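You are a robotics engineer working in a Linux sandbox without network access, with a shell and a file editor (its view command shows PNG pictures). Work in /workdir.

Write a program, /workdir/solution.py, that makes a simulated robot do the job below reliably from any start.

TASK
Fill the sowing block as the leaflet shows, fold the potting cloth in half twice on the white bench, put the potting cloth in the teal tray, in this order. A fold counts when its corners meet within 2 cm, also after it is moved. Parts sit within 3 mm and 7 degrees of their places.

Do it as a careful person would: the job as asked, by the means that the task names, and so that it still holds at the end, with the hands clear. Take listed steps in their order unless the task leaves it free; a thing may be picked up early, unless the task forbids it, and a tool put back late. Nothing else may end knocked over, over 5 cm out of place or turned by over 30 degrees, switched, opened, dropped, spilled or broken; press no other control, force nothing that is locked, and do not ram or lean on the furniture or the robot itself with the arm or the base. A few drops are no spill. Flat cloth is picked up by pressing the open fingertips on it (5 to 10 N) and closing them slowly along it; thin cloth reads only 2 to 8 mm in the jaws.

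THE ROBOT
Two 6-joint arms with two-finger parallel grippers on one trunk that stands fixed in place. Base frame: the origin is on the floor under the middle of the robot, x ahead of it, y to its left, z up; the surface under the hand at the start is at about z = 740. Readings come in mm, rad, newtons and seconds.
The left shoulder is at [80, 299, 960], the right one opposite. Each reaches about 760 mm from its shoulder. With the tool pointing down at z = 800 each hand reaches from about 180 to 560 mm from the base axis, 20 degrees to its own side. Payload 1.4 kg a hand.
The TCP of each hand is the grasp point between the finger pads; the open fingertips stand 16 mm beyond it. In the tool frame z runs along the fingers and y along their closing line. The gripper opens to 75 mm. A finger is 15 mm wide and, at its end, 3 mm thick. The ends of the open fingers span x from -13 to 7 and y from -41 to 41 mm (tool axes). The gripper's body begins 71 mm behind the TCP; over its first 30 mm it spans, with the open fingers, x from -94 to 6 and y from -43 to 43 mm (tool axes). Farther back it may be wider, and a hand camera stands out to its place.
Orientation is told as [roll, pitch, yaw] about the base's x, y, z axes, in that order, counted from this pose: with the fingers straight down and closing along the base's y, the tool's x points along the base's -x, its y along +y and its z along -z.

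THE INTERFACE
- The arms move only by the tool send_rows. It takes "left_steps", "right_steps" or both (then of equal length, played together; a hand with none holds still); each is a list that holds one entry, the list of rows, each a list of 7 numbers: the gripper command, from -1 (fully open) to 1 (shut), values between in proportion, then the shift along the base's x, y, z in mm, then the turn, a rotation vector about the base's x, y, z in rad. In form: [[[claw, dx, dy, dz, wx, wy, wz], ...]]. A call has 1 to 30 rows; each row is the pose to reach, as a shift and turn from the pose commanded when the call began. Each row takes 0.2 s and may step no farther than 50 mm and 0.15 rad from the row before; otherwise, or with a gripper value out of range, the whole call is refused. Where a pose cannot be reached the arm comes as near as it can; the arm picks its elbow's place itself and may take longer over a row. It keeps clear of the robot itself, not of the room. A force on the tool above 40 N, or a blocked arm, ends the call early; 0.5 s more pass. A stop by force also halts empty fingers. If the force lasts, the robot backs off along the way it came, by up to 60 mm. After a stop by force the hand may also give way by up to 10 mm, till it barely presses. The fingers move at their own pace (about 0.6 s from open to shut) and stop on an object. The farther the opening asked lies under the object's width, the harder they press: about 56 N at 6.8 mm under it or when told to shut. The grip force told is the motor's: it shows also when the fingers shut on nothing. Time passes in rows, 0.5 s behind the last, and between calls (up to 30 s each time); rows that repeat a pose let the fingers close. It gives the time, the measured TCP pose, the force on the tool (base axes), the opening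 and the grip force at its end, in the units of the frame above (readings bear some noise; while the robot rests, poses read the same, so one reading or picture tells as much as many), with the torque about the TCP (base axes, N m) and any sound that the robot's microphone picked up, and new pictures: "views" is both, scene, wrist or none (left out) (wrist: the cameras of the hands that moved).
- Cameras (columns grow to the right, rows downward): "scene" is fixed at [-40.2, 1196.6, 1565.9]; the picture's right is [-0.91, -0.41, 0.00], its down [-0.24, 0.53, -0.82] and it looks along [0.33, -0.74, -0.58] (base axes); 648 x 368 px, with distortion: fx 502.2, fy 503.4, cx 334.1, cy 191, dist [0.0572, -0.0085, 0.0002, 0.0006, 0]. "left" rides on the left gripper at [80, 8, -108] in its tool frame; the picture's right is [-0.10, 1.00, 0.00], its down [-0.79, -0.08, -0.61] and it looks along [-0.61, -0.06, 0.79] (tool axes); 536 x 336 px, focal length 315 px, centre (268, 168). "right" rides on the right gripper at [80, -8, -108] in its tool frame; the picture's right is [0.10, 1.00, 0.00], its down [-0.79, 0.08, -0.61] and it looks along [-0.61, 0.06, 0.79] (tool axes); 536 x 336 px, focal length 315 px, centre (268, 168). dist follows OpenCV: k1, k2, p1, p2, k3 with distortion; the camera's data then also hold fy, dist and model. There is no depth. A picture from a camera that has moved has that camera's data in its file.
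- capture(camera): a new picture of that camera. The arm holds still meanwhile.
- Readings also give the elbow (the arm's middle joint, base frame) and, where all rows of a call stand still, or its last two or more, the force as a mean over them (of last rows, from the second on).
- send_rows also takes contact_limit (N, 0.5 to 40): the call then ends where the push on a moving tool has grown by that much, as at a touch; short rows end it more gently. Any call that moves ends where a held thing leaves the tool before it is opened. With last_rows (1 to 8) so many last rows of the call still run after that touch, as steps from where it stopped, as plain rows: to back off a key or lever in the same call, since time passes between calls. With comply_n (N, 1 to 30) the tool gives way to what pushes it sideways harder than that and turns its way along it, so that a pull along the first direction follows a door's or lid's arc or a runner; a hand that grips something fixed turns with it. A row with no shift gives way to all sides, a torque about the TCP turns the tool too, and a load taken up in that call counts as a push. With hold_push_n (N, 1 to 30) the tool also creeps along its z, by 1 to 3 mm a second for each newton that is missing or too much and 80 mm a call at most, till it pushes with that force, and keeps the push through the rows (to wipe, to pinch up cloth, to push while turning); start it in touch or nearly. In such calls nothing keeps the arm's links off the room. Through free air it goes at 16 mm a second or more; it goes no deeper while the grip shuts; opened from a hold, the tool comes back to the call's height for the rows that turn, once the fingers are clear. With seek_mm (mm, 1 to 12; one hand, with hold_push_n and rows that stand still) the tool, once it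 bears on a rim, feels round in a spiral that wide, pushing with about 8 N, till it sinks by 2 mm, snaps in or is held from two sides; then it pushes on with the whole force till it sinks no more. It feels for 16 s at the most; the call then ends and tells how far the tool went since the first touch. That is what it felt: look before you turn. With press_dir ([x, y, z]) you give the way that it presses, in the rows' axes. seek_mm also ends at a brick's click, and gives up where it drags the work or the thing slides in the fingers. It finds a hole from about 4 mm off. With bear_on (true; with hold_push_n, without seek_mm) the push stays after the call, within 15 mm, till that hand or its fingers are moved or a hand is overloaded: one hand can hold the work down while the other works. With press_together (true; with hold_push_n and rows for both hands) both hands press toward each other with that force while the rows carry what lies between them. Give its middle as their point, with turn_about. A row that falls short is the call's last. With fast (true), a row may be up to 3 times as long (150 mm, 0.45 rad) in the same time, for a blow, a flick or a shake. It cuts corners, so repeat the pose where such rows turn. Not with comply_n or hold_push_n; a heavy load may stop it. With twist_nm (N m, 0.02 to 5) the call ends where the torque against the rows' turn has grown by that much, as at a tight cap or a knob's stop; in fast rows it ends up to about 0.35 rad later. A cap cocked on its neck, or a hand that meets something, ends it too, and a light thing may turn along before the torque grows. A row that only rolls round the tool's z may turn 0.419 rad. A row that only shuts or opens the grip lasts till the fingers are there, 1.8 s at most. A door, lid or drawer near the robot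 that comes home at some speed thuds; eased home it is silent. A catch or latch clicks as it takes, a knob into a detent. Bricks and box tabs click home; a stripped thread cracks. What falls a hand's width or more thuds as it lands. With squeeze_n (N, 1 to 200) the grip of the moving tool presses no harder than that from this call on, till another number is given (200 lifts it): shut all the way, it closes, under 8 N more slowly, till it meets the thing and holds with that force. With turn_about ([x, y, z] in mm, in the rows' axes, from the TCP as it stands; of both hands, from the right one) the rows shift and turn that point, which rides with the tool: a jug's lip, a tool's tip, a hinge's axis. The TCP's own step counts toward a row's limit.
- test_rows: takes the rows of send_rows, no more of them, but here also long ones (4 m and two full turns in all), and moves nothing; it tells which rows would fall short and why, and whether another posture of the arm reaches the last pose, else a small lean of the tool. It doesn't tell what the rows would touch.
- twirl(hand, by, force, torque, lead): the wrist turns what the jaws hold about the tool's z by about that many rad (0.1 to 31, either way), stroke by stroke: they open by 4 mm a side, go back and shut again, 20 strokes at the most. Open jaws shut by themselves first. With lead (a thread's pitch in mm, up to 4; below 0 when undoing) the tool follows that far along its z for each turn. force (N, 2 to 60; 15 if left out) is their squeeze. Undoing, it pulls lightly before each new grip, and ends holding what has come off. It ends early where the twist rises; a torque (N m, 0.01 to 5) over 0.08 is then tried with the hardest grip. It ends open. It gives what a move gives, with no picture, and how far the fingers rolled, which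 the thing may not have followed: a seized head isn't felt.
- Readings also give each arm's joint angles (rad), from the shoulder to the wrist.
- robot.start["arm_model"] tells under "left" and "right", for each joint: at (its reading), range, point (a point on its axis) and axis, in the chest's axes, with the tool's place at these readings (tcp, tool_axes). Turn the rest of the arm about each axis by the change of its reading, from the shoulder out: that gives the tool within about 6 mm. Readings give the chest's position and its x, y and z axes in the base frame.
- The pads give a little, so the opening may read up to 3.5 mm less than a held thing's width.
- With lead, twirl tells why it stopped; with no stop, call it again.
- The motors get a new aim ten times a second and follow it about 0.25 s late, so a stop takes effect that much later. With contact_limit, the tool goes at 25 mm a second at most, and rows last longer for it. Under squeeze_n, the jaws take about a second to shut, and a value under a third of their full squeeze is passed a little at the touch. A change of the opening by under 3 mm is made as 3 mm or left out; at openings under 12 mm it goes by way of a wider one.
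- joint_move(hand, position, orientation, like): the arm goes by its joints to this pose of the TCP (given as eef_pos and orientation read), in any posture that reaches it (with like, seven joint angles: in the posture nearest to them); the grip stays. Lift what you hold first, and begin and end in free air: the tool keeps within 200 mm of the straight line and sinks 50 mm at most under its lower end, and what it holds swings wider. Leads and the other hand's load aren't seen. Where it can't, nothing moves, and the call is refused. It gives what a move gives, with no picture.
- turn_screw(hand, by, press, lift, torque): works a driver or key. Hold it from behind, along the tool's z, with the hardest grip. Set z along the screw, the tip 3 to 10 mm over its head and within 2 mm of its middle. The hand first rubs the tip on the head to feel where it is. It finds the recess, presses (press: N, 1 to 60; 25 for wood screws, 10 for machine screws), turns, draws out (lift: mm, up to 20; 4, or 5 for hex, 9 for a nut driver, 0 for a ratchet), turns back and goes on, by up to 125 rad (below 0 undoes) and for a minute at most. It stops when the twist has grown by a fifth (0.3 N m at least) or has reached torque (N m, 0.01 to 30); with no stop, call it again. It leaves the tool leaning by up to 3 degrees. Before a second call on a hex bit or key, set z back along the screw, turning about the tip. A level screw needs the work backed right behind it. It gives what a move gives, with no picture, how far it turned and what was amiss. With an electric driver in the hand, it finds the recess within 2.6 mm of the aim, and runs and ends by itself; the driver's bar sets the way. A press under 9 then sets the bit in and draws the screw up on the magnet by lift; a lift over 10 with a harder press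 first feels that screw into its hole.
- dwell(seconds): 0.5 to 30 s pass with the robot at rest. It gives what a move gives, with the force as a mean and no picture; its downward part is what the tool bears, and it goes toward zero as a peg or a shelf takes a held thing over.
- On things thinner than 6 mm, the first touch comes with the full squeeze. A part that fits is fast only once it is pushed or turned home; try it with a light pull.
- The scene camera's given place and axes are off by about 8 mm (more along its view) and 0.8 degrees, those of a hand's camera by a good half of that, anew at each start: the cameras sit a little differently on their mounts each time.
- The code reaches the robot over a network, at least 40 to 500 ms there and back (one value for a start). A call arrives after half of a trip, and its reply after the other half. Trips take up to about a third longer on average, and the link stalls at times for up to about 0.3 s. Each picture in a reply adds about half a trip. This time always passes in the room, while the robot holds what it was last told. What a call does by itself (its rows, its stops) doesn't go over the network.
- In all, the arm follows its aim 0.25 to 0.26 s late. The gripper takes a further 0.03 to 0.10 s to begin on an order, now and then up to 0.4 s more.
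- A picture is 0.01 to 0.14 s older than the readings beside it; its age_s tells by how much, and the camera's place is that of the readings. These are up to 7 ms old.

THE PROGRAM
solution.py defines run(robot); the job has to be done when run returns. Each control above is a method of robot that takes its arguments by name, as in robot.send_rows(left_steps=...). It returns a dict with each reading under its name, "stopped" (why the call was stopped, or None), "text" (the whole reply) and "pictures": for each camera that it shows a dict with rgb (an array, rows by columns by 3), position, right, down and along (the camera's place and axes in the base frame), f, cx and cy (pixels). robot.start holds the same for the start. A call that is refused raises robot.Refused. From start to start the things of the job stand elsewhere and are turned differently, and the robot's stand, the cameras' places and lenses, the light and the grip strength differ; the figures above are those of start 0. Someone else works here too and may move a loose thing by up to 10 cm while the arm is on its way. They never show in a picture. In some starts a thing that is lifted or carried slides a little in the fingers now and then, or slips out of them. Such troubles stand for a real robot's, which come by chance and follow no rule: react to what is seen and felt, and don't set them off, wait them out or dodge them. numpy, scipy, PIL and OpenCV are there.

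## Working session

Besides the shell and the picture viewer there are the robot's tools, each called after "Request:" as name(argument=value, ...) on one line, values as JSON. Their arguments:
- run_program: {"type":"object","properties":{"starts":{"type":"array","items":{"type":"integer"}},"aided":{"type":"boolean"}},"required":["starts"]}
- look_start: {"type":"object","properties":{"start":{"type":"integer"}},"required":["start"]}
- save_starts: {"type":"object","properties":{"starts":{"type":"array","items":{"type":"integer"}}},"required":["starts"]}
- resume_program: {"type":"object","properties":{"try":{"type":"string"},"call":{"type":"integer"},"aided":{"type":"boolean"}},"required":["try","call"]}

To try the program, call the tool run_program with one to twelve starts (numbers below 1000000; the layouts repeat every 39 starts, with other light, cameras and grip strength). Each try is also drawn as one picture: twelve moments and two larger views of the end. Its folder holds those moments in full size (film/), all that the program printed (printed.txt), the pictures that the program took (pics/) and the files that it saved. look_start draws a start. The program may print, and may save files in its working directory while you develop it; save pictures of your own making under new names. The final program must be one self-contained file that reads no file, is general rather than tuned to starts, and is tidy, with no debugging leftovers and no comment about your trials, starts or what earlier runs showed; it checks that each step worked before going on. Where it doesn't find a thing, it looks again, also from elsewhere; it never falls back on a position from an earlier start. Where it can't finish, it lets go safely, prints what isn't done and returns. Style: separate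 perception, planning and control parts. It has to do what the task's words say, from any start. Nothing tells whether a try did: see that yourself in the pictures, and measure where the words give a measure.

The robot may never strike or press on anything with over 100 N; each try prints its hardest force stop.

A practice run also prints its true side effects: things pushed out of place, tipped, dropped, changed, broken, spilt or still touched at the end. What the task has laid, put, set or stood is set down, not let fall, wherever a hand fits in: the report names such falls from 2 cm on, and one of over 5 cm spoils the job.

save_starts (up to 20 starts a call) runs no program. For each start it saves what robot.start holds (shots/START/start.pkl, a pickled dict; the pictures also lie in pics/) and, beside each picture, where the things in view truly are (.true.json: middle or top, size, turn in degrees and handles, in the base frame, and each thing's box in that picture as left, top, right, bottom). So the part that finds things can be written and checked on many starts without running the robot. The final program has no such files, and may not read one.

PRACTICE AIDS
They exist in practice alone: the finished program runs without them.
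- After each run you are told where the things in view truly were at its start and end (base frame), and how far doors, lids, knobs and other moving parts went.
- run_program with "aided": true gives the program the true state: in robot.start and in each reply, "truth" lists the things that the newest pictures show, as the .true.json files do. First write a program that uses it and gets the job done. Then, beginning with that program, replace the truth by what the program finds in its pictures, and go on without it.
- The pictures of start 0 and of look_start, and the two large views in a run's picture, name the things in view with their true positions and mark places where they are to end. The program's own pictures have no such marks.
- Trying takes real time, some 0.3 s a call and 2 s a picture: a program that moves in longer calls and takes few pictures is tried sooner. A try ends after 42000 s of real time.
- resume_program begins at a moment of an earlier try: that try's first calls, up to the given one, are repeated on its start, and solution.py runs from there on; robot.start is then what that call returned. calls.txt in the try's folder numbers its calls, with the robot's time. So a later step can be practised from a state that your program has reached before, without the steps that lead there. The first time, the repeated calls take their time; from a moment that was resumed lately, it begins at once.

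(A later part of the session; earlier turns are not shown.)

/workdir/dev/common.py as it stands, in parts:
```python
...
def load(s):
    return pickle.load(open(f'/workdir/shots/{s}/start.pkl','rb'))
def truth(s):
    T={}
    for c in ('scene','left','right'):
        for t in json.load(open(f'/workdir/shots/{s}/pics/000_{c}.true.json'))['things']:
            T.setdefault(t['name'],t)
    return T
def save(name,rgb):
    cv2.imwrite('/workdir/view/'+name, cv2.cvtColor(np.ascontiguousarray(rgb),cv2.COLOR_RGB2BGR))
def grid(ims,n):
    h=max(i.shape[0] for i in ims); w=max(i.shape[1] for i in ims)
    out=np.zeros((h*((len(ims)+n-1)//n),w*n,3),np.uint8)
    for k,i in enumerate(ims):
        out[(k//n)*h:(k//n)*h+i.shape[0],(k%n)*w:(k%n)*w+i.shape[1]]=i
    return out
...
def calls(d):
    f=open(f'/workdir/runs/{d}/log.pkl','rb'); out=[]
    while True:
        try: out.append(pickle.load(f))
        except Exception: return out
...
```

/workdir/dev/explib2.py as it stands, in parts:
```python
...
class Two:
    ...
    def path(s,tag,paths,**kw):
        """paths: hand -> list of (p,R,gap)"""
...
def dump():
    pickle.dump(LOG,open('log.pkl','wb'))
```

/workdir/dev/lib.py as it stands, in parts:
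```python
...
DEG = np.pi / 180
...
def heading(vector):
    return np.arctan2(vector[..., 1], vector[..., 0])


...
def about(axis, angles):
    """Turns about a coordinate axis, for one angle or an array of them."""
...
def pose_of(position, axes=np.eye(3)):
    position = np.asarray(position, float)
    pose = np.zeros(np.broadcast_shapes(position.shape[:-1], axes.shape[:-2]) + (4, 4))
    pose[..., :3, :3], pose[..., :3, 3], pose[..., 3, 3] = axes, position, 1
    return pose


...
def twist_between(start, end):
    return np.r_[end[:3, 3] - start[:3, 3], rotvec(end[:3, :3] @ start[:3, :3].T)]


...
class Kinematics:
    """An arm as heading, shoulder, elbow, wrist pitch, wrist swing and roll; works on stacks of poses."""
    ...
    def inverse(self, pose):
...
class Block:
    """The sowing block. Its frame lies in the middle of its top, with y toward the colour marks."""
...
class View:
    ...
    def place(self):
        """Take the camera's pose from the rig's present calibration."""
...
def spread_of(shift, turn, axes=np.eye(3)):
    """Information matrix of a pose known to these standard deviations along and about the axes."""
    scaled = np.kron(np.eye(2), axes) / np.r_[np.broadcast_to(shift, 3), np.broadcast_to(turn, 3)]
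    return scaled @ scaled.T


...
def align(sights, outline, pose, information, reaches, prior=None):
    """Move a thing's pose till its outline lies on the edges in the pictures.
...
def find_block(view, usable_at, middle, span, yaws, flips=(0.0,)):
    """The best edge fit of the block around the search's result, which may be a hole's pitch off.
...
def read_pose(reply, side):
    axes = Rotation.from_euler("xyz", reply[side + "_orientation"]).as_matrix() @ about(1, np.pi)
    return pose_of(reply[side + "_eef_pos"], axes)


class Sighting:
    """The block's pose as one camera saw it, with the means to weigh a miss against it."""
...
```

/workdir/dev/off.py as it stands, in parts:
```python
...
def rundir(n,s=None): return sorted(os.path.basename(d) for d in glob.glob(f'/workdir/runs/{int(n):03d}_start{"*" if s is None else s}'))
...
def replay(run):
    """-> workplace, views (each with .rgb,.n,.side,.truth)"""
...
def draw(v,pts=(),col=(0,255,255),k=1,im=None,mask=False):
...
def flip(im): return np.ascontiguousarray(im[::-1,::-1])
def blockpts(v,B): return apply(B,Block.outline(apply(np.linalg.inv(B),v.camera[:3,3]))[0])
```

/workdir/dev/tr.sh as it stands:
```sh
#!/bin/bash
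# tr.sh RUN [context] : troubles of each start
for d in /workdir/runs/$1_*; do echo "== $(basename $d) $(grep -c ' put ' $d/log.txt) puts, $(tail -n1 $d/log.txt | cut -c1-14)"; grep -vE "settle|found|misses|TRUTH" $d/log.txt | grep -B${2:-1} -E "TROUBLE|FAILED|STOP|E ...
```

Request:
run_program(starts=[7,16,23,36,2,4], aided=true)

```text
start 7: the program ran to its end; ended at 771 s after 432 calls; force stops 0; side effects: none; picture: runs/021_start7/film.png
truly, at the start (base frame, mm): sowing block middle [617.0, 266.0, 754.0], turned -76.0 degrees; red seed tube middle [300.0, 316.0, 769.0], turned 81.0 degrees; yellow seed tube middle [475.0, 267.0, 769.0], turned 94.0 degrees; blue seed tube middle [442.0, 224.0, 769.0], turned -95.0 degrees; green seed tube middle [427.0, 299.0, 769.0], turned 68.0 degrees; purple seed tube middle [488.0, 97.0, 769.0], turned -180.0 degrees; soil tamper middle [314.0, 243.0, 775.0], turned -94.0 degrees; dust blower middle [444.0, 363.0, 782.0], turned 163.0 degrees; leaf brush middle [475.0, 55.0, 782.0], turned 112.0 degrees; dropper bottle middle [448.0, 424.0, 780.0], turned 45.0 degrees; seedling dibber middle [393.0, 209.0, 784.0], turned -109.0 degrees; potting cloth middle [532.0, -113.0, 741.0], its own corners [[361.0, 59.0, 742.0], [352.0, -264.0, 741.0], [695.0, -278.0, 741.0], [701.0, 45.0, 741.0]], 100% lying open; white bench top [598.0, -100.0, 740.0], turned -90.0 degrees; black point tile middle [301.0, 806.0, 766.0], turned -90.0 degrees
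truly, at the end (base frame, mm): sowing block middle [617.0, 266.0, 754.0], turned -76.0 degrees; red seed tube middle [623.0, 371.0, 779.0], turned 35.0 degrees; yellow seed tube middle [635.0, 322.0, 779.0], turned 101.0 degrees; blue seed tube middle [647.0, 273.0, 779.0], turned -136.0 degrees; green seed tube middle [660.0, 224.0, 779.0], turned 80.0 degrees; purple seed tube middle [672.0, 173.0, 779.0], turned -86.0 degrees; soil tamper middle [563.0, 357.0, 785.0], turned -44.0 degrees; dust blower middle [576.0, 308.0, 792.0], turned -145.0 degrees; leaf brush middle [588.0, 259.0, 791.0], turned 95.0 degrees; dropper bottle middle [600.0, 208.0, 790.0], turned -32.0 degrees; seedling dibber middle [612.0, 159.0, 794.0], turned -107.0 degrees; potting cloth middle [532.0, -113.0, 741.0], its own corners [[361.0, 59.0, 742.0], [352.0, -264.0, 741.0], [695.0, -278.0, 741.0], [701.0, 45.0, 741.0]], 100% lying open; white bench top [598.0, -100.0, 740.0], turned -90.0 degrees; teal tray top [419.0, -475.0, 744.0], turned -95.0 degrees; teal tray middle [419.0, -475.0, 752.0], turned -95.0 degrees; black point tile middle [301.0, 806.0, 766.0], turned -90.0 degrees

start 16: the program ran to its end; ended at 813 s after 489 calls; force stops 0; side effects: none; picture: runs/021_start16/film.png
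truly, at the start (base frame, mm): sowing block middle [499.0, 247.0, 754.0], turned -96.0 degrees; red seed tube middle [197.0, 170.0, 769.0], turned -68.0 degrees; yellow seed tube middle [308.0, 392.0, 769.0], turned 50.0 degrees; blue seed tube middle [356.0, 390.0, 769.0], turned -172.0 degrees; green seed tube middle [210.0, 452.0, 769.0], turned -107.0 degrees; purple seed tube middle [184.0, 294.0, 769.0], turned -54.0 degrees; soil tamper middle [307.0, 143.0, 775.0], turned 129.0 degrees; dust blower middle [359.0, 301.0, 782.0], turned -43.0 degrees; leaf brush middle [221.0, 356.0, 781.0], turned 102.0 degrees; dropper bottle middle [277.0, 293.0, 780.0], turned -9.0 degrees; seedling dibber middle [312.0, 219.0, 784.0], turned -116.0 degrees; potting cloth middle [379.0, -95.0, 741.0], its own corners [[187.0, 54.0, 742.0], [221.0, -268.0, 741.0], [562.0, -238.0, 741.0], [528.0, 84.0, 741.0]], 100% lying open; white bench top [498.0, -50.0, 740.0], turned -90.0 degrees; teal tray top [497.0, -458.0, 744.0], turned -101.0 degrees
truly, at the end (base frame, mm): sowing block middle [499.0, 247.0, 754.0], turned -96.0 degrees; red seed tube middle [541.0, 345.0, 779.0], turned -19.0 degrees; blue seed tube middle [528.0, 244.0, 779.0], turned 164.0 degrees; green seed tube middle [524.0, 192.0, 779.0], turned 174.0 degrees; purple seed tube middle [518.0, 143.0, 779.0], turned -171.0 degrees; seedling dibber middle [457.0, 149.0, 794.0], turned -110.0 degrees; potting cloth middle [379.0, -95.0, 741.0], its own corners [[187.0, 54.0, 742.0], [221.0, -268.0, 741.0], [562.0, -238.0, 741.0], [528.0, 84.0, 741.0]], 100% lying open; white bench top [498.0, -50.0, 740.0], turned -90.0 degrees; teal tray top [497.0, -458.0, 744.0], turned -101.0 degrees; teal tray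 middle [497.0, -458.0, 752.0], turned -101.0 degrees

start 23: the program ran to its end; ended at 633 s after 422 calls; force stops 0; side effects: none; picture: runs/021_start23/film.png
truly, at the start (base frame, mm): sowing block middle [634.0, 317.0, 754.0], turned -136.0 degrees; red seed tube middle [496.0, 102.0, 769.0], turned 103.0 degrees; yellow seed tube middle [463.0, 477.0, 769.0], turned 175.0 degrees; blue seed tube middle [445.0, 114.0, 769.0], turned -31.0 degrees; green seed tube middle [361.0, 245.0, 769.0], turned -168.0 degrees; purple seed tube middle [336.0, 317.0, 769.0], turned -143.0 degrees; soil tamper middle [465.0, 384.0, 775.0], turned 179.0 degrees; dust blower middle [400.0, 183.0, 782.0], turned -84.0 degrees; leaf brush middle [358.0, 111.0, 781.0], turned 102.0 degrees; dropper bottle middle [421.0, 236.0, 780.0], turned -96.0 degrees; seedling dibber middle [405.0, 337.0, 784.0], turned 12.0 degrees; potting cloth middle [574.0, -100.0, 741.0], its own corners [[385.0, 53.0, 742.0], [412.0, -269.0, 741.0], [754.0, -246.0, 741.0], [727.0, 76.0, 741.0]], 100% lying open; white bench top [648.0, -50.0, 740.0], turned -90.0 degrees; teal tray top [640.0, -447.0, 744.0], turned -96.0 degrees
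truly, at the end (base frame, mm): sowing block middle [634.0, 317.0, 754.0], turned -136.0 degrees; red seed tube middle [727.0, 366.0, 779.0], turned 94.0 degrees; yellow seed tube middle [691.0, 331.0, 779.0], turned 163.0 degrees; blue seed tube middle [655.0, 295.0, 779.0], turned -14.0 degrees; green seed tube middle [619.0, 261.0, 779.0], turned -131.0 degrees; purple seed tube middle [582.0, 224.0, 779.0], turned -154.0 degrees; soil tamper middle [685.0, 410.0, 785.0], turned -163.0 degrees; dust blower middle [650.0, 374.0, 792.0], turned -137.0 degrees; leaf brush middle [612.0, 339.0, 791.0], turned 169.0 degrees; dropper bottle middle [577.0, 303.0, 790.0], turned -66.0 degrees; seedling dibber middle [539.0, 269.0, 794.0], turned -18.0 degrees; potting cloth middle [574.0, -100.0, 741.0], its own corners [[385.0, 53.0, 742.0], [412.0, -269.0, 741.0], [754.0, -246.0, 741.0], [727.0, 76.0, 741.0]], 100% lying open; white bench top [648.0, -50.0, 740.0], turned -90.0 degrees; teal tray top [640.0, -447.0, 744.0], turned -96.0 degrees; teal tray middle [640.0, -447.0, 752.0], turned -96.0 degrees

start 36: the program ran to its end; ended at 878 s after 464 calls; force stops 0; side effects: none; picture: runs/021_start36/film.png
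truly, at the start (base frame, mm): sowing block middle [524.0, 271.0, 754.0], turned -84.0 degrees; red seed tube middle [383.0, 399.0, 769.0], turned -159.0 degrees; yellow seed tube middle [320.0, 288.0, 769.0], turned 5.0 degrees; blue seed tube middle [409.0, 105.0, 769.0], turned -79.0 degrees; purple seed tube middle [233.0, 201.0, 769.0], turned 11.0 degrees; soil tamper middle [316.0, 351.0, 775.0], turned -52.0 degrees; dust blower middle [383.0, 463.0, 782.0], turned -12.0 degrees; leaf brush middle [327.0, 168.0, 781.0], turned 36.0 degrees; dropper bottle middle [381.0, 204.0, 780.0], turned 161.0 degrees; seedling dibber middle [255.0, 285.0, 784.0], turned -66.0 degrees; potting cloth middle [371.0, -94.0, 741.0], its own corners [[182.0, 59.0, 742.0], [209.0, -263.0, 741.0], [551.0, -241.0, 741.0], [524.0, 82.0, 741.0]], 100% lying open; white bench top [498.0, -50.0, 740.0], turned -90.0 degrees; teal tray top [344.0, -428.0, 744.0], turned -83.0 degrees
truly, at the end (base frame, mm): sowing block middle [524.0, 271.0, 754.0], turned -84.0 degrees; yellow seed tube middle [549.0, 326.0, 779.0], turned 110.0 degrees; blue seed tube middle [554.0, 274.0, 779.0], turned -53.0 degrees; green seed tube middle [560.0, 224.0, 779.0], turned 62.0 degrees; purple seed tube middle [565.0, 173.0, 779.0], turned 76.0 degrees; soil tamper middle [484.0, 370.0, 785.0], turned -23.0 degrees; dust blower middle [490.0, 320.0, 792.0], turned -34.0 degrees; leaf brush middle [495.0, 269.0, 791.0], turned -12.0 degrees; dropper bottle middle [500.0, 218.0, 790.0], turned 87.0 degrees; seedling dibber middle [504.0, 167.0, 794.0], turned -18.0 degrees; potting cloth middle [371.0, -94.0, 741.0], its own corners [[182.0, 59.0, 742.0], [209.0, -263.0, 741.0], [551.0, -241.0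, 741.0], [524.0, 82.0, 741.0]], 100% lying open; white bench top [498.0, -50.0, 740.0], turned -90.0 degrees; teal tray top [344.0, -428.0, 744.0], turned -83.0 degrees; teal tray middle [344.0, -428.0, 752.0], turned -83.0 degrees

start 2: the program ran to its end; ended at 720 s after 464 calls; force stops 0; side effects: none; picture: runs/021_start2/film.png
truly, at the start (base frame, mm): sowing block middle [602.0, 335.0, 754.0], turned -88.0 degrees; red seed tube middle [461.0, 261.0, 769.0], turned 18.0 degrees; yellow seed tube middle [381.0, 247.0, 769.0], turned -112.0 degrees; blue seed tube middle [480.0, 395.0, 769.0], turned -179.0 degrees; green seed tube middle [518.0, 515.0, 769.0], turned -113.0 degrees; purple seed tube middle [424.0, 319.0, 769.0], turned -180.0 degrees; soil tamper middle [424.0, 428.0, 775.0], turned -5.0 degrees; dust blower middle [399.0, 518.0, 782.0], turned 89.0 degrees; leaf brush middle [368.0, 426.0, 781.0], turned -34.0 degrees; dropper bottle middle [464.0, 210.0, 780.0], turned 21.0 degrees; seedling dibber middle [325.0, 114.0, 784.0], turned -52.0 degrees; potting cloth middle [538.0, 19.0, 741.0], its own corners [[355.0, 180.0, 742.0], [369.0, -144.0, 741.0], [712.0, -135.0, 741.0], [698.0, 189.0, 741.0]], 100% lying open; white bench top [648.0, 50.0, 740.0], turned -90.0 degrees; teal tray top [562.0, -343.0, 744.0], turned -69.0 degrees
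truly, at the end (base frame, mm): sowing block middle [603.0, 335.0, 754.0], turned -88.0 degrees; red seed tube middle [630.0, 438.0, 779.0], turned 97.0 degrees; yellow seed tube middle [631.0, 386.0, 779.0], turned -103.0 degrees; blue seed tube middle [633.0, 335.0, 779.0], turned -179.0 degrees; green seed tube middle [635.0, 285.0, 779.0], turned -141.0 degrees; purple seed tube middle [636.0, 235.0, 779.0], turned 169.0 degrees; soil tamper middle [570.0, 437.0, 785.0], turned 7.0 degrees; dust blower middle [572.0, 385.0, 792.0], turned 65.0 degrees; leaf brush middle [572.0, 333.0, 791.0], turned 17.0 degrees; dropper bottle middle [575.0, 283.0, 790.0], turned 102.0 degrees; seedling dibber middle [575.0, 232.0, 794.0], turned -22.0 degrees; potting cloth middle [538.0, 19.0, 741.0], its own corners [[355.0, 180.0, 742.0], [369.0, -144.0, 741.0], [712.0, -135.0, 741.0], [698.0, 189.0, 741.0]], 100% lying open; white bench top [648.0, 50.0, 740.0], turned -90.0 degrees; teal tray top [562.0, -343.0, 744.0], turned -69.0 degrees; teal tray middle [562.0, -343.0, 752.0], turned -69.0 degrees

start 4: the program ran to its end; ended at 3265 s after 1344 calls; force stops 0; side effects: sow red is still touched; picture: runs/021_start4/film.png
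truly, at the start (base frame, mm): sowing block middle [640.0, 317.0, 754.0], turned 103.0 degrees; red seed tube middle [322.0, 334.0, 769.0], turned -155.0 degrees; yellow seed tube middle [511.0, 337.0, 769.0], turned -98.0 degrees; blue seed tube middle [417.0, 260.0, 769.0], turned -171.0 degrees; green seed tube middle [488.0, 155.0, 769.0], turned 128.0 degrees; purple seed tube middle [367.0, 372.0, 769.0], turned -169.0 degrees; soil tamper middle [490.0, 445.0, 775.0], turned -178.0 degrees; dust blower middle [432.0, 391.0, 782.0], turned -17.0 degrees; leaf brush middle [383.0, 324.0, 781.0], turned 15.0 degrees; dropper bottle middle [510.0, 256.0, 780.0], turned -64.0 degrees; seedling dibber middle [381.0, 465.0, 784.0], turned -51.0 degrees; potting cloth middle [552.0, -37.0, 741.0], its own corners [[358.0, 109.0, 742.0], [396.0, -212.0, 741.0], [737.0, -177.0, 741.0], [699.0, 144.0, 741.0]], 100% lying open; white bench top [648.0, 0.0, 740.0], turned -90.0 degrees; teal tray top [618.0, -393.0, 744.0], turned -75.0 degrees
truly, at the end (base frame, mm): sowing block middle [640.0, 317.0, 754.0], turned 103.0 degrees; red seed tube middle [279.0, 502.0, 966.0], turned -50.0 degrees; yellow seed tube middle [623.0, 260.0, 779.0], turned -127.0 degrees; blue seed tube middle [611.0, 309.0, 779.0], turned -167.0 degrees; green seed tube middle [488.0, 155.0, 769.0], turned 128.0 degrees; soil tamper middle [490.0, 445.0, 775.0], turned -178.0 degrees; dust blower middle [432.0, 391.0, 782.0], turned -17.0 degrees; potting cloth middle [552.0, -37.0, 741.0], its own corners [[358.0, 109.0, 742.0], [396.0, -212.0, 741.0], [737.0, -177.0, 741.0], [699.0, 144.0, 741.0]], 100% lying open; white bench top [648.0, 0.0, 740.0], turned -90.0 degrees; teal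 tray top [618.0, -393.0, 744.0], turned -75.0 degrees; teal tray middle [618.0, -393.0, 752.0], turned -75.0 degrees
```

```bash
cd /workdir; dev/tr.sh 021 2 12; for s in 7 16 23 36 2; do grep -E "seated|DONE" runs/021_start$s/log.txt | tail -n 11 | awk '{print}' | cut -c1-130 | tail -n 3; done
```

```text
== 021_start16 12 puts, [488 808s] DON
== 021_start2 13 puts, [463 717s] DON
[206 375s]   block [-1.35 -1.   -1.82 -0.02  0.07  0.2 ] 0.98 119
[209 379s]   down [ 1.93 -0.83 10.1 ] [-2.6  0.5  2.6]
[210 382s] TROUBLE the purple seed tube does not go into its hole
[220 393s]   block [-1.09  0.55 -1.88 -0.02  0.05  0.29] 0.96 117
[222 396s]   down [ 1.08 -0.76  9.12] [-0.2  0.2  3.8]
[223 399s] TROUBLE the purple seed tube does not go into its hole
[233 409s]   block [-1.27 -1.39 -2.01 -0.01  0.05  0.11] 0.98 121
[234 411s]   down [ 0.54 -0.03 10.69] [ 1.6 -0.6  5.8]
[235 415s] TROUBLE the purple seed tube does not go into its hole
== 021_start23 11 puts, [421 629s] DON
[258 394s]   gap 22.0 held [38.53  0.   46.74]
[261 398s]   held [-0.48  0.55  0.19 -0.14 -0.01  0.12] 0.66 22.0
[261 398s]   slid? [-0.63  0.72  0.02 -0.24 -2.55  0.19] 0.88 SLID
== 021_start36 14 puts, [463 872s] DON
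[235 452s]   block [ 0.02 -2.46 -0.23 -0.2   0.01 -0.22] 0.96 139
[240 462s]   down [ 1.65  0.21 10.28] [-0.6 -0.5  1.8]
[241 465s] TROUBLE the green seed tube does not go into its hole
[251 481s]   block [ 0.51 -2.07 -0.1  -0.19 -0.   -0.16] 0.97 143
[255 488s]   down [ 1.41 -0.24  8.79] [-3.2  0.5  2.2]
[256 491s] TROUBLE the green seed tube does not go into its hole
[266 506s]   block [ 0.28 -1.93 -0.12 -0.2   0.01 -0.26] 0.96 144
[269 512s]   down [ 1.91 -1.25 11.3 ] [-0.2  0.9  3.5]
[270 516s] TROUBLE the green seed tube does not go into its hole
== 021_start4 14 puts, 
[208 475s] take green seed tube [517.81 162.45 759.  ] yaw -6 slant 90 room 7 gap 42.4
[211 499s]   refit green seed tube [ 2.48 -1.66  0.01  0.03  0.26  0.12] 0.21 0.2 89
[211 499s] TROUBLE the green seed tube is not where it was
[320 785s]   held [-0.7   0.    1.72  0.04  0.01 -0.01] 0.76 23.3
[320 785s]   block [ 1.44  6.39  2.6   0.24 -0.06 -0.7 ] 0.24 392
[320 785s] TROUBLE the block is not where it was
[416 1043s]   held [-0.43  0.22  1.28 -0.06  0.    0.02] 0.81 23.3
[416 1043s]   block [-1.23 -1.05 -0.74 -0.07  0.01  0.41] 0.14 394
[416 1043s] TROUBLE the block is not where it was
[548 1346s]   block [ 4.2  -1.37  0.54  0.04 -0.23  0.38] 0.88 239
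[550 1349s]   down [0.6  0.53 9.74] [-3.6  0.9  1.9]
[551 1352s] TROUBLE the yellow seed tube does not go into its hole
== 021_start7 10 puts, [431 767s] DON
[416 742s] seated dropper bottle [ 0.78  0.14  1.66  0.11 -0.03 -0.  ] 0.51 0.58
[416 742s] seated leaf brush [ 0.77  2.42 -0.84 -0.1  -0.06 -0.  ] 0.53 0.54
[431 767s] DONE 598.114963054657
[473 788s] seated dropper bottle [ 0.38 -0.72  2.93  0.02  0.06 -0.  ] 0.68 0.68
[473 788s] seated leaf brush [ 1.02  0.11  0.42  0.18  0.11 -0.  ] 0.72 0.65
[488 808s] DONE 712.6658968925476
[406 609s] seated dropper bottle [ 0.11 -0.77  4.12 -0.25 -0.35 -0.  ] 0.71 0.72
[406 609s] seated leaf brush [-0.73 -1.17  1.   -0.57 -0.96 -0.  ] 0.65 0.58
[421 629s] DONE 529.5512220859528
[448 840s] seated dropper bottle [ 0.04 -0.29  3.37  0.08 -0.08  0.  ] 0.62 0.67
[448 840s] seated leaf brush [ 0.4   0.16  0.02 -0.49  0.03 -0.  ] 0.63 0.58
[463 872s] DONE 682.5909070968628
[448 698s] seated dropper bottle [-0.18  0.53  1.53  0.31 -0.1  -0.  ] 0.58 0.65
[448 698s] seated leaf brush [-2.03 -1.26 -1.01 -0.14 -0.09  0.  ] 0.51 0.55
[463 717s] DONE 636.1062366962433
```

```bash
cd /workdir && grep -vE "settle" runs/021_start4/log.txt | cut -c1-190 | head -n 75; ls -la --time-style=full-iso runs/021_start4/log.txt runs/021_start7/log.txt runs/021_start4/cal.pkl
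```

```text
[4 9s] block 0.92 404 misses [1.2]
[7 13s] block 0.91 607 misses [1.1 0.8]
[10 16s] block 0.9 670 misses [1.5 0.5 1.4]
[13 20s] block 0.93 686 misses [1.3 1.  1.5 1.2]
[16 23s] block 0.96 574 misses [ 4.8  1.9  1.3  2.8 19. ]
[19 27s] block 0.92 655 misses [ 8.7  6.2  2.2  2.6 14.8  8. ]
[22 32s] block 0.96 656 misses [ 5.2  5.5  2.   3.8 16.9 11.4  4.1]
[25 41s] block 0.97 610 misses [ 5.5  8.6  3.8  4.7 16.4  9.9  6.4 14.2]
[29 53s] block 0.9 699 misses [ 5.6  8.7  3.9  4.7 16.3  9.7  6.5 14.3  0.5]
[32 57s] block 0.89 699 misses [ 5.5  8.6  3.8  4.7 16.4  9.7  6.4 14.3  0.8  1.1]
[35 60s] block 0.9 694 misses [ 5.5  8.6  3.9  4.7 16.4  9.7  6.4 14.3  1.2  0.8  1. ]
[38 64s] block 0.87 641 misses [ 5.5  8.6  3.9  4.7 16.4  9.7  6.4 14.2  1.1  0.9  1.5  1.5]
[41 70s] block 0.89 699 misses [ 5.5  8.6  3.9  4.7 16.4  9.8  6.4 14.2  1.5  1.4  1.9  1.4  2.5]
[44 74s] block 0.88 699 misses [ 5.5  8.7  3.9  4.7 16.4  9.8  6.4 14.2  1.7  1.2  2.   1.2  2.6  1. ]
[47 78s] block 0.9 697 misses [ 5.5  8.7  3.9  4.7 16.4  9.8  6.4 14.2  1.8  1.2  1.9  1.3  2.6  0.9  1.2]
[63 106s] found blue seed tube [398.75 269.24 740.58] [-0. -0.  1.] 0.52
[63 106s] found yellow seed tube [491.65 349.39 740.25] [0.01 0.   1.  ] 0.42
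[63 106s] found red seed tube [300.11 341.05 740.88] [ 0. -0.  1.] 0.49
[63 106s] found purple seed tube [342.59 380.47 739.48] [ 0.01 -0.    1.  ] 0.49
[63 106s] found green seed tube [474.96 165.32 739.57] [0.   0.01 1.  ] 0.5
[63 106s] found dust blower [412.91 400.05 740.  ] [-0. -0.  1.] 0.53
[63 106s] found soil tamper [470.44 456.75 739.67] [0.01 0.   1.  ] 0.53
[63 106s] found seedling dibber [359.78 473.94 739.31] [ 0.   -0.01  1.  ] 0.5
[63 106s] found leaf brush [361.94 333.27 739.99] [ 0.01 -0.01  1.  ] 0.53
[63 106s] found dropper bottle [492.73 269.83 739.83] [ 0.01 -0.    1.  ] 0.48
[79 151s] found blue seed tube [398.08 269.82 739.98] [0. 0. 1.] 0.55
[79 151s] found yellow seed tube [487.26 351.47 739.99] [ 0. -0.  1.] 0.48
[79 151s] found red seed tube [299.85 341.32 740.47] [ 0. -0.  1.] 0.44
[79 151s] found purple seed tube [343.49 380.57 740.55] [0.01 0.   1.  ] 0.43
[79 151s] found green seed tube [468.2  168.04 751.08] [ 0.99 -0.11  0.05] 0.55
[79 151s] found dust blower [409.23 401.15 740.45] [ 0.01 -0.    1.  ] 0.43
[79 151s] found soil tamper [587.   308.85 787.87] [ 0.52 -0.83 -0.18] 0.5
[79 151s] found seedling dibber [362.17 332.67 740.27] [-0.01  0.01  1.  ] 0.41
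[79 151s] found leaf brush [361.99 333.31 740.25] [ 0.01 -0.01  1.  ] 0.56
[79 151s] found dropper bottle [491.58 269.46 740.05] [0.01 0.   1.  ] 0.52
[94 202s] found yellow seed tube [489.89 349.14 747.87] [ 1.   -0.04  0.02] 0.45
[94 202s] found red seed tube [299.58 341.89 740.01] [-0.  0.  1.] 0.43
[94 202s] found purple seed tube [343.32 381.02 741.14] [0.01 0.   1.  ] 0.41
[94 202s] found dust blower [409.31 401.17 740.94] [0.01 0.   1.  ] 0.44
[94 202s] found soil tamper [580.31 353.83 785.97] [ 0.34 -0.93 -0.13] 0.49
[94 202s] found seedling dibber [216.91 205.76 752.13] [-0.68 -0.73 -0.  ] 0.55
[110 259s] found yellow seed tube [489.97 350.59 740.75] [-0.  0.  1.] 0.43
[110 259s] found red seed tube [301.87 340.6  740.49] [-0.01  0.01  1.  ] 0.42
[110 259s] found purple seed tube [346.09 379.97 740.78] [-0.    0.01  1.  ] 0.42
[110 259s] found dust blower [410.94 401.11 740.12] [ 0.01 -0.    1.  ] 0.45
[127 317s] take leaf brush [362.39 333.08 781.25] yaw 6 slant 20 room 23 gap 45.655172413793096
[130 340s]   refit leaf brush [ 6.69 -1.35 -0.14 -0.58 -0.65  0.  ] 0.69 0.74 145
[134 345s]   refit leaf brush [ 3.24  0.82 -1.89 -0.24 -1.42  0.  ] 0.62 0.6 145
[136 349s]   gap 24.4 held [12.14  0.   37.42]
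[139 353s]   held [-0.03 -0.04  3.37 -0.1   0.    0.03] 0.85 24.4
[140 353s] put leaf brush False [330.  510.  782.5] yaw 38 slant 19 room 30
[143 356s]   held [-0.02 -0.02  3.35 -0.04  0.    0.01] 0.68 24.4
[143 356s]   slid? [-0.03 -0.05  3.55  0.01  0.49 -0.  ] 0.71 
[147 363s]   held [ 0.06 -0.02  3.28 -0.08  0.    0.03] 0.85 24.4
[148 365s]   down [-1.57 -0.27 -0.79] [-0.1  0.3  0.9]
[152 368s]   refit leaf brush [-2.51 -0.72 -2.71  0.34 -0.17  0.  ] 0.65 0.64 140
[154 371s] take dropper bottle [491.83 269.57 781.05] yaw -4 slant 5 room 29 gap 47.2
[157 392s]   refit dropper bottle [ 8.    1.72 -0.01 -0.06 -0.54  0.  ] 0.65 0.78 122
[162 398s]   refit dropper bottle [ 1.02 -1.13 -0.26 -0.08 -0.69  0.  ] 0.67 0.79 114
[165 403s]   gap 27.8 held [ 1.83  0.   41.1 ]
[168 407s]   held [-1.54  0.12  4.27 -0.41 -0.01  0.03] 0.73 27.8
[168 407s]   slid? [-1.73  0.15  4.32 -0.38 -0.75  0.02] 0.76 
[169 407s] put dropper bottle False [435.   495.   785.28] yaw 27 slant 4 room 33
[172 412s]   held [-0.15  0.19  0.13 -0.17 -0.    0.01] 0.71 27.8
[172 412s]   slid? [-0.03  0.19 -0.14 -0.18 -0.11  0.01] 0.71 
[176 418s]   held [ 1.79 -0.06 -1.03  0.28  0.01 -0.02] 0.78 27.4
[177 420s]   down [ 0.08 -0.7   4.58] [-0.7  0.   4.1]
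[181 424s]   refit dropper bottle [-0.9  -1.3   0.07  0.18  0.3   0.  ] 0.71 0.82 114
[183 427s] take red seed tube [301.43 340.9  790.49] yaw 10 slant 5 room 38 gap 42.4
[186 446s]   refit red seed tube [ 3.89 -0.43 -0.05  0.03  0.41 -0.  ] 0.62 0.66 117
[189 449s]   refit red seed tube [ 2.4   1.56 -0.5  -0.31 -0.2  -0.  ] 0.67 0.67 116
[191 453s]   gap 23.3 held [ 4.15  0.   48.99]
[194 457s]   held [-1.39  0.22  2.66 -0.05  0.01  0.  ] 0.73 23.3
[194 457s]   slid? [-1.73  0.11  3.59 -0.01  0.34  0.  ] 0.78 
[195 457s] put red seed tube False [330.   420.   791.69] yaw 34 slant 5 room 22
-rw-r--r-- 1 agent agent  1004 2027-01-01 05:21:10.881602262 +0000 runs/021_start4/cal.pkl
-rw-r--r-- 1 agent agent 32648 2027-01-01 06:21:24.220748440 +0000 runs/021_start4/log.txt
-rw-r--r-- 1 agent agent 14797 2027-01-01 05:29:59.036516722 +0000 runs/021_start7/log.txt
```

```bash
cd /workdir/dev && cat off.py common.py tt.py && python3 tt.py 021_start4 && python3 - <<'E'
from common import *
import lib
from lib import *
L=calls('021_start4')
st=L[0][2]
k=Kinematics(st,'left')
for i,(n,a,r) in enumerate(L[:27]):
    if 'left_eef_pos' in r:
        print(i,n,round(r['time_s'],1),np.round(r['left_eef_pos']),np.round(r['left_joint angles'],3),k.inverse(read_pose(r,'left')).round(3),r['stopped'] if 'stopped' in r else '')
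    elif 'pictures' in r:
        p=list(r['pictures'].values())[0]; print(i,n,np.round(p['position'],1),p.get('age_s'))
E
```

```text
"""offline helpers: from off import *"""
import os,sys,glob,subprocess
_c=os.getcwd(); os.makedirs('/tmp/off',exist_ok=True); os.chdir('/tmp/off')
exec(''.join(open(f).read() for f in sorted(glob.glob('/workdir/src/*.py')))+open('/workdir/dev/devhead.py').read())
os.chdir(_c)
from common import load,truth,save,grid,label,up,calls
say=print
mark=lambda *a,**k:None
def rundir(n,s=None): return sorted(os.path.basename(d) for d in glob.glob(f'/workdir/runs/{int(n):03d}_start{"*" if s is None else s}'))
class Fake:
    def __init__(s,start): s.start=start
def replay(run):
    """-> workplace, views (each with .rgb,.n,.side,.truth)"""
    L=calls(run); W=Workplace(Fake(L[0][2])); W.fit_mounts(); T={}
    p=f'/workdir/runs/{run}/cal.pkl'
    if os.path.exists(p):
        c=pickle.load(open(p,'rb')); W.block=c['block']
        for a in W.body.arms: a.rig.errors,a.rig.mount=c['rigs'][a.side]
    V=[]
    for i,(n,k,r) in enumerate(L):
        if 'left_eef_pos' in r: W.body.read(r)
        for t in r.get('truth',[]): T[t['name']]=t
        if n=='capture' and k['camera']!='scene':
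            a=getattr(W,k['camera']); v=View(r['pictures'][a.side],a.rig,a.joints,a.gap); v.rgb=r['pictures'][a.side]['rgb']; v.n=i; v.side=a.side; v.truth=dict(T); V.append(v)
    W.T=T
    return W,V
def draw(v,pts=(),col=(0,255,255),k=1,im=None,mask=False):
    if im is None:
        im=v.rgb.copy()
        if mask: im[v.free<.5]=(im[v.free<.5]*[1.,.5,1.]+[40,0,40]).clip(0,255)
        im=up(im,k)
    if len(pts):
        for u in (v.project(np.array(pts))+.5)*k:
            if 0<=u[0]<im.shape[1] and 0<=u[1]<im.shape[0]: im[int(u[1]),int(u[0])]=col
    return im
def flip(im): return np.ascontiguousarray(im[::-1,::-1])
def blockpts(v,B): return apply(B,Block.outline(apply(np.linalg.inv(B),v.camera[:3,3]))[0])
import pickle, json, numpy as np, cv2
def load(s):
    return pickle.load(open(f'/workdir/shots/{s}/start.pkl','rb'))
def truth(s):
    T={}
    for c in ('scene','left','right'):
        for t in json.load(open(f'/workdir/shots/{s}/pics/000_{c}.true.json'))['things']:
            T.setdefault(t['name'],t)
    return T
def save(name,rgb):
    cv2.imwrite('/workdir/view/'+name, cv2.cvtColor(np.ascontiguousarray(rgb),cv2.COLOR_RGB2BGR))
def grid(ims,n):
    h=max(i.shape[0] for i in ims); w=max(i.shape[1] for i in ims)
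    out=np.zeros((h*((len(ims)+n-1)//n),w*n,3),np.uint8)
    for k,i in enumerate(ims):
        out[(k//n)*h:(k//n)*h+i.shape[0],(k%n)*w:(k%n)*w+i.shape[1]]=i
    return out
def label(im,t):
    im=np.ascontiguousarray(im).copy()
    cv2.putText(im,str(t),(4,16),cv2.FONT_HERSHEY_SIMPLEX,0.55,(255,255,0),2)
    return im
from scipy.spatial.transform import Rotation as Rot
def up(i,k): return cv2.resize(np.ascontiguousarray(i),None,fx=k,fy=k,interpolation=cv2.INTER_CUBIC)
def rlog(d): return pickle.load(open(f'/workdir/runs/{d}/log.pkl','rb'))
def calls(d):
    f=open(f'/workdir/runs/{d}/log.pkl','rb'); out=[]
    while True:
        try: out.append(pickle.load(f))
        except Exception: return out
def scatter(x,y,c=None,xl=None,yl=None,title='',size=260,step=None):
    x,y=np.asarray(x,float),np.asarray(y,float); xl=xl or (x.min(),x.max()); yl=yl or (y.min(),y.max()); im=np.full((size,size,3),255,np.uint8)
    f=lambda a,b:(int((a-xl[0])/(xl[1]-xl[0])*size),int(size-(b-yl[0])/(yl[1]-yl[0])*size))
    if step:
        for a in np.arange(np.ceil(xl[0]/step)*step,xl[1],step): cv2.line(im,f(a,yl[0]),f(a,yl[1]),(225,)*3 if a else (120,)*3)
        for a in np.arange(np.ceil(yl[0]/step)*step,yl[1],step): cv2.line(im,f(xl[0],a),f(xl[1],a),(225,)*3 if a else (120,)*3)
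    c=np.zeros(len(x)) if c is None else (np.asarray(c,float)-np.min(c))/(np.ptp(c)+1e-9)
    for a,b,k in zip(x,y,c): cv2.circle(im,f(a,b),2,(int(255*k),0,int(255*(1-k))),-1)
    cv2.rectangle(im,(0,0),(size-1,size-1),(0,0,0)); cv2.putText(im,title,(4,14),0,.45,(0,0,0)); return im
"""tt.py RUN : truth changes of unheld things"""
import sys; from common import *
for run in sys.argv[1:]:
    L=calls(run); last={}; gap=75
    for i,(n,k,r) in enumerate(L):
        gap=r.get('left_finger_gap',gap); p=r.get('left_eef_pos',None) or p
        for t in [t for t in r.get('truth',[]) if 'centre' in t]:
            c=np.array(t['centre']); o=last.get(t['name'])
            if o is not None and np.linalg.norm(c-o[0])>3 and c[2]<790 and o[0][2]<790 and 'leaflet' not in t['name'] and np.linalg.norm(c-p)>45 and abs(c[2]-o[0][2])<3: print(run,t['name'],o[1],o[0],'->',i,c,t.get('tilt'),'tcp',p)
            last[t['name']]=(c,i)
0 start 0.0 [202. 520. 964.] [-0.86  0.06  0.    1.83  1.25  1.58 -0.87] [ 0.86  0.06  1.59  1.49 -0.01  0.87] None
1 send_rows 4.4 [202. 520. 964.] [-0.86  0.05  0.    1.83  1.25  1.58 -0.87] [ 0.86  0.06  1.59  1.49 -0.01  0.87] None
2 send_rows 7.5 [430. 299. 940.] [-0.01  0.38  0.    1.52  1.06  1.64  0.34] [ 0.01  0.38  1.28  1.3  -0.07 -0.34] None
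3 dwell 8.6 [431. 299. 940.] [-0.01  0.38  0.    1.52  1.06  1.64  0.34] [ 0.01  0.38  1.28  1.3  -0.07 -0.34] None
4 capture [ 334.1  272.  1030.7] 0.021
5 send_rows 11.5 [485. 233. 940.] [0.32 0.32 0.   1.71 0.65 2.2  0.87] [-0.32  0.32  1.47  0.9  -0.63 -0.87] None
6 dwell 12.6 [485. 233. 940.] [0.32 0.32 0.   1.71 0.65 2.2  0.87] [-0.32  0.32  1.47  0.9  -0.63 -0.87] None
7 capture [378.8 152.4 963.4] 0.027
8 send_rows 14.6 [432. 302. 942.] [ 0.1  -0.06  0.    2.18  0.29  1.88  0.33] [-0.1  -0.06  1.94  0.54 -0.31 -0.32] None
9 dwell 15.6 [432. 302. 942.] [ 0.1  -0.06  0.    2.18  0.29  1.88  0.33] [-0.1  -0.06  1.94  0.54 -0.31 -0.32] None
10 capture [304.4 262.8 963.2] 0.036
11 send_rows 18.4 [485. 436. 940.] [-0.39  0.4   0.    1.54  0.75  1.19 -0.65] [0.39 0.4  1.3  0.99 0.38 0.65] None
12 dwell 19.5 [485. 436. 940.] [-0.39  0.4   0.    1.54  0.75  1.19 -0.65] [0.39 0.4  1.3  0.99 0.38 0.65] None
13 capture [368.7 485.1 987.4] 0.045
14 send_rows 21.7 [541. 365. 894.] [-0.13  0.93  0.    0.81  1.22  1.54 -0.13] [0.13 0.93 0.57 1.46 0.03 0.13] None
15 dwell 22.8 [541. 365. 894.] [-0.13  0.93  0.    0.81  1.22  1.54 -0.14] [0.13 0.93 0.57 1.46 0.03 0.13] None
16 capture [441.1 373.1 985.4] 0.02
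17 send_rows 26.2 [536. 168. 985.] [0.37 0.75 0.   0.79 1.3  2.06 0.98] [-0.37  0.75  0.55  1.53 -0.49 -0.98] None
18 dwell 27.2 [536. 168. 985.] [0.37 0.75 0.   0.79 1.3  2.06 0.98] [-0.37  0.76  0.54  1.54 -0.49 -0.99] None
19 capture [ 433.7   92.4 1033.7] 0.031
20 send_rows 31.3 [486. 232. 982.] [-0.08  0.54  0.    1.24  1.33  1.19  1.67] [ 0.08  0.54  1.    1.57  0.38 -1.67] None
21 dwell 32.4 [486. 232. 982.] [-0.08  0.54  0.    1.24  1.33  1.19  1.67] [ 0.08  0.54  1.    1.57  0.38 -1.67] None
22 capture [ 484.   196.7 1112.7] 0.043
23 send_rows 40.1 [538. 435. 942.] [-0.13  0.82  0.    0.87  1.39  1.75 -1.88] [ 0.13  0.82  0.63  1.62 -0.18  1.88] None
24 dwell 41.2 [538. 435. 942.] [-0.13  0.82  0.    0.86  1.39  1.75 -1.88] [ 0.13  0.82  0.63  1.62 -0.18  1.88] None
25 capture [ 554.1  490.1 1064. ] 0.044
26 send_rows 47.1 [270. 520. 980.] [-0.78  0.2   0.    1.6   1.25  1.55 -0.28] [0.78 0.19 1.36 1.49 0.02 0.28] None
```

```bash
cd /workdir/dev && cat > t20.py <<'E'
from off import *
run=sys.argv[1]
W,V=replay(run)
T=V[-1].truth['sowing block']; B=pose_of([T['centre'][0],T['centre'][1],Block.TOP],about(2,T['yaw']*DEG)); print(T)
ims=[]
for v in V[:15]:
    v.rig.errors=np.zeros(19); v.place()
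    f=align([(v,v.free)],Block.outline,W.block,spread_of(25,4*DEG),(9,6,4,3,2,1.5))
    if f.support<.8: f=find_block(v,lambda p:v.free,W.block[:2,3],60,heading(W.block[:3,0])+np.arange(-12,13,3)*DEG)
    cam=B@np.linalg.inv(f.pose)@v.camera; tool=cam@np.linalg.inv(v.rig.mount)
    print(v.n,v.side,round(f.support,2),f.count,'q',v.joints,'dq',(v.rig.kinematics.inverse(tool)-v.joints)/DEG,'tw',twist_between(v.tool,tool)/[1,1,1,DEG,DEG,DEG])
    ims.append(flip(draw(v,blockpts(v,f.pose))))
save('a.png',grid(ims[:9],3))
E
python3 t20.py 021_start4
```

```text
{'name': 'sowing block', 'centre': [640.0, 317.0, 754.0], 'size': [256.0, 116.0, 28.0], 'yaw': 103.0, 'tilt': 0, 'foot_top_z': [740.0, 768.0]}
4 left 0.92 404 q [ 0.01  0.38  1.28  1.3  -0.07 -0.33] dq [ 0.35  5.1  -6.5   7.37  1.1  -1.84] tw [-3.   -2.28 -2.31 -1.38  5.86  2.03]
7 left 0.26 391 q [-0.32  0.32  1.47  0.9  -0.63 -0.87] dq [  7.88  -7.48  16.09 -20.51   9.61  13.69] tw [ -1.2   39.95 -16.78  -2.98  -4.04  -7.1 ]
10 left 0.32 272 q [-0.1  -0.06  1.94  0.54 -0.31 -0.32] dq [  8.65  12.96 -19.38   9.43   7.58   6.89] tw [52.64 42.28 14.82 -1.4   4.7  -1.35]
13 left 0.93 686 q [0.39 0.4  1.3  0.99 0.38 0.65] dq [-0.73  4.2  -5.23  6.38  0.58 -2.96] tw [ -1.96 -10.54  -8.86  -3.92   5.38   1.57]
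16 left 0.96 574 q [0.13 0.92 0.57 1.46 0.03 0.13] dq [-1.06  5.21 -8.57  9.87  1.06 -1.83] tw [-14.18 -15.16  -3.73  -2.09   6.37   0.61]
19 left 0.92 655 q [-0.37  0.76  0.54  1.54 -0.49 -0.99] dq [ -0.02   6.52 -10.06   9.93   0.98  -1.27] tw [ -9.99   0.19 -11.6    0.94   5.85   0.83]
22 left 0.96 656 q [ 0.08  0.54  1.    1.57  0.38 -1.67] dq [-0.11  6.26 -9.1   8.48  0.91 -2.23] tw [ 4.06 -2.49 -2.28 -1.38  6.4   1.98]
25 left 0.97 610 q [ 0.13  0.82  0.63  1.62 -0.18  1.88] dq [-1.01  5.6  -9.11  9.83  1.46 -1.86] tw [ -9.68 -13.39  -7.75  -2.2    5.78   0.81]
29 right 0.9 699 q [ 0.55  0.61  0.62  1.34 -0.08 -0.13] dq [ 0.47 -2.15  3.13 -2.51  0.99  2.65] tw [-2.62  2.2   3.87  1.23 -0.79 -2.28]
32 right 0.89 699 q [0.83 0.42 0.94 1.21 0.07 0.11] dq [ 1.01 -1.56  2.22 -2.06  1.37  3.09] tw [-4.99  4.3   2.51  1.6  -0.69 -2.32]
35 right 0.9 694 q [0.71 0.77 0.72 1.1  0.19 0.31] dq [ 0.65 -2.06  3.35 -2.69  0.89  2.76] tw [-3.81  4.05  3.32  1.8  -1.01 -2.11]
38 right 0.87 641 q [0.85 0.69 0.64 1.55 0.29 0.81] dq [ 0.7  -2.23  3.91 -3.31  0.91  3.06] tw [-1.85  4.76  0.48  1.85 -1.72 -2.36]
41 right 0.89 699 q [ 0.88  0.52  0.72  1.57 -0.18 -0.47] dq [ 0.87 -1.74  2.78 -2.58  1.65  3.21] tw [-3.25  2.25  0.45  0.49 -0.99 -2.67]
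44 right 0.89 699 q [ 0.83  0.82  0.57  1.59 -0.11 -0.56] dq [ 0.9  -2.27  4.14 -3.43  1.4   3.17] tw [-4.24  3.16 -0.4   0.38 -1.45 -2.45]
47 right 0.9 697 q [ 0.74  0.47  1.03  1.17 -0.34 -0.57] dq [ 0.95 -1.54  1.94 -1.83  1.7   2.97] tw [-4.65  2.1   2.51  0.21 -0.47 -2.34]
```

View /workdir/view/a.png

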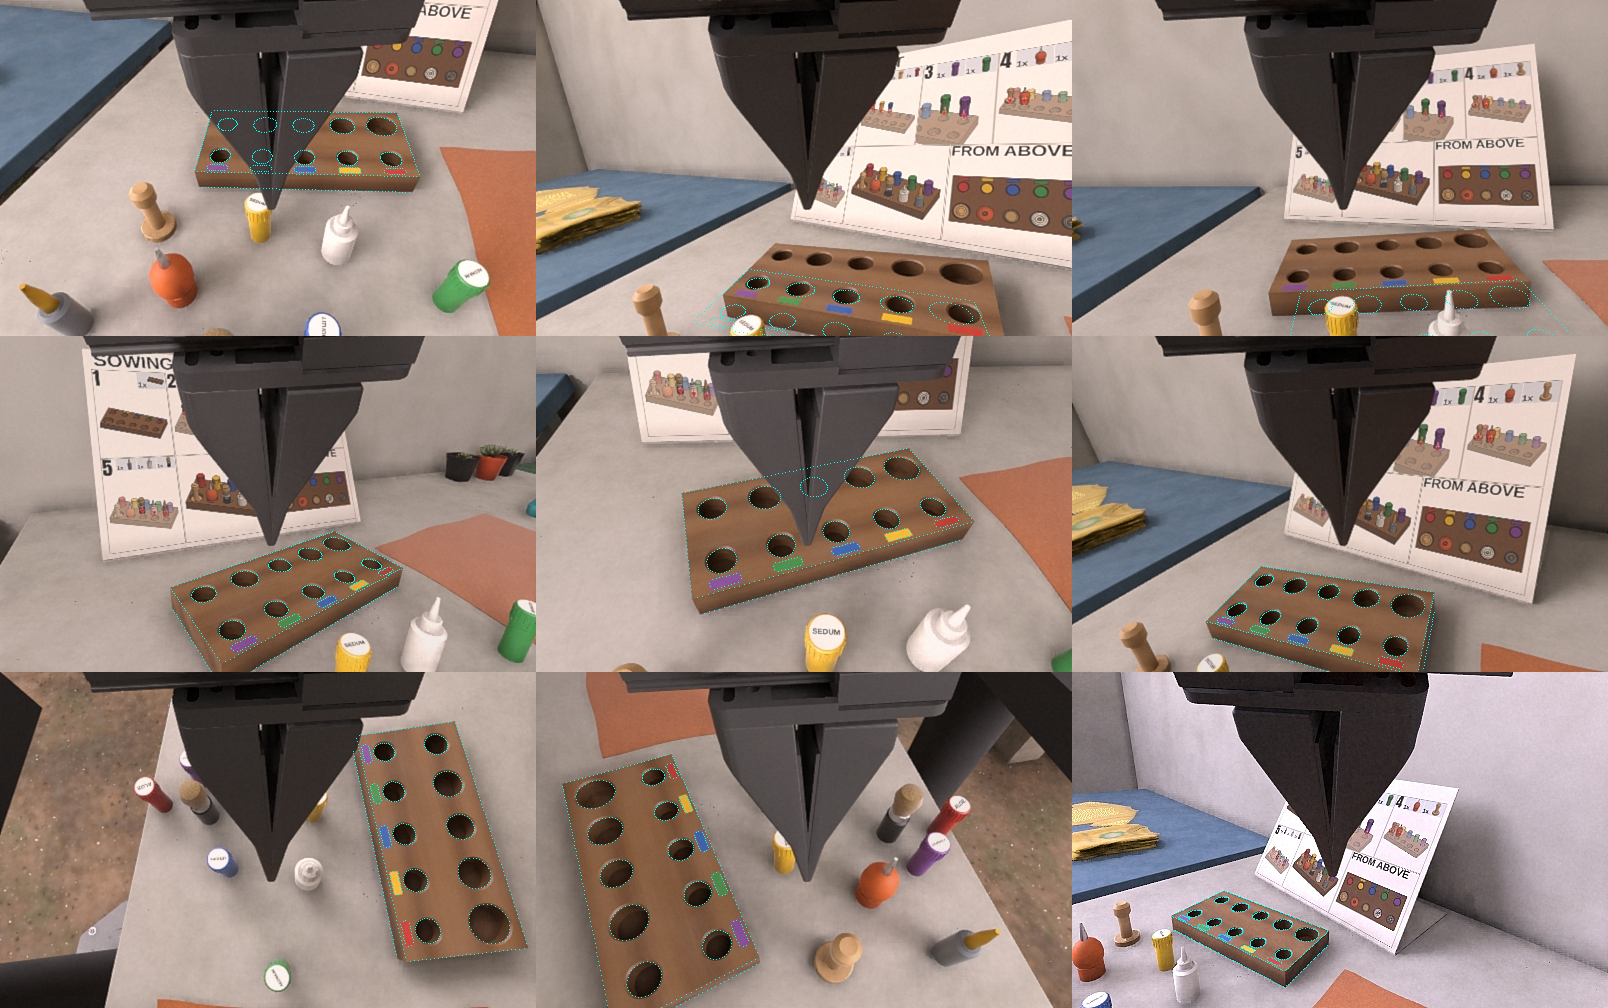

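```bash
cd /workdir/dev && ls ../runs | tr '\n' ' ' && cat > t21.py <<'E'
# collect sightings of all surveys -> sights.pkl
from off import *
out=pickle.load(open('sights.pkl','rb')) if os.path.exists('sights.pkl') else {}
for run in sum([rundir(n) for n in sys.argv[1:]],[]):
    s=int(run.split('start')[1])
    if s in out or not os.path.exists(f'/workdir/runs/{run}/cal.pkl'): continue
    L=calls(run)
    import off
    oc=off.calls; off.calls=lambda r:L[:60]
    W,V=replay(run); off.calls=oc
    T=truth(s%39)['sowing block'] if 'sowing block' not in W.T else W.T['sowing block']
    B=pose_of([T['centre'][0],T['centre'][1],Block.TOP],about(2,T['yaw']*DEG)); S=[]
    for v in V[:15]:
        f=align([(v,v.free)],Block.outline,W.block,spread_of(25,4*DEG),(9,6,4,3,2,1.5))
        if f.support>.8 and f.count>200: S.append((v.side,v.joints,np.linalg.inv(v.camera)@f.pose,f.covariance,Sighting(v,f).whiten))
    out[s]=dict(B=B,S=S,mount={a.side:a.rig.mount for a in W.body.arms},kin={a.side:(a.kinematics.base,a.kinematics.setback,a.kinematics.links,a.kinematics.hand) for a in W.body.arms},start={k:v for k,v in L[0][2].items() if k!='pictures'})
    print(s,len(S))
pickle.dump(out,open('sights.pkl','wb'))
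E
python3 t21.py 21 20 19 18
```

```text
003_start3 004_start8 005_start18 005_start24 005_start9 006_start5 007_start5 008_start5 009_start5 010_start5 011_start0 012_start0 012_start1 013_start1 014_start0 015_start0 016_start0 017_start0 018_start12 018_start16 018_start23 018_start30 018_start36 018_start7 019_start12 019_start16 019_start7 020_start12 020_start16 020_start23 020_start30 020_start36 020_start7 021_start16 021_start2 021_start23 021_start36 021_start4 021_start7 16 15
2 15
23 11
36 15
4 14
7 15
12 15
30 14
```

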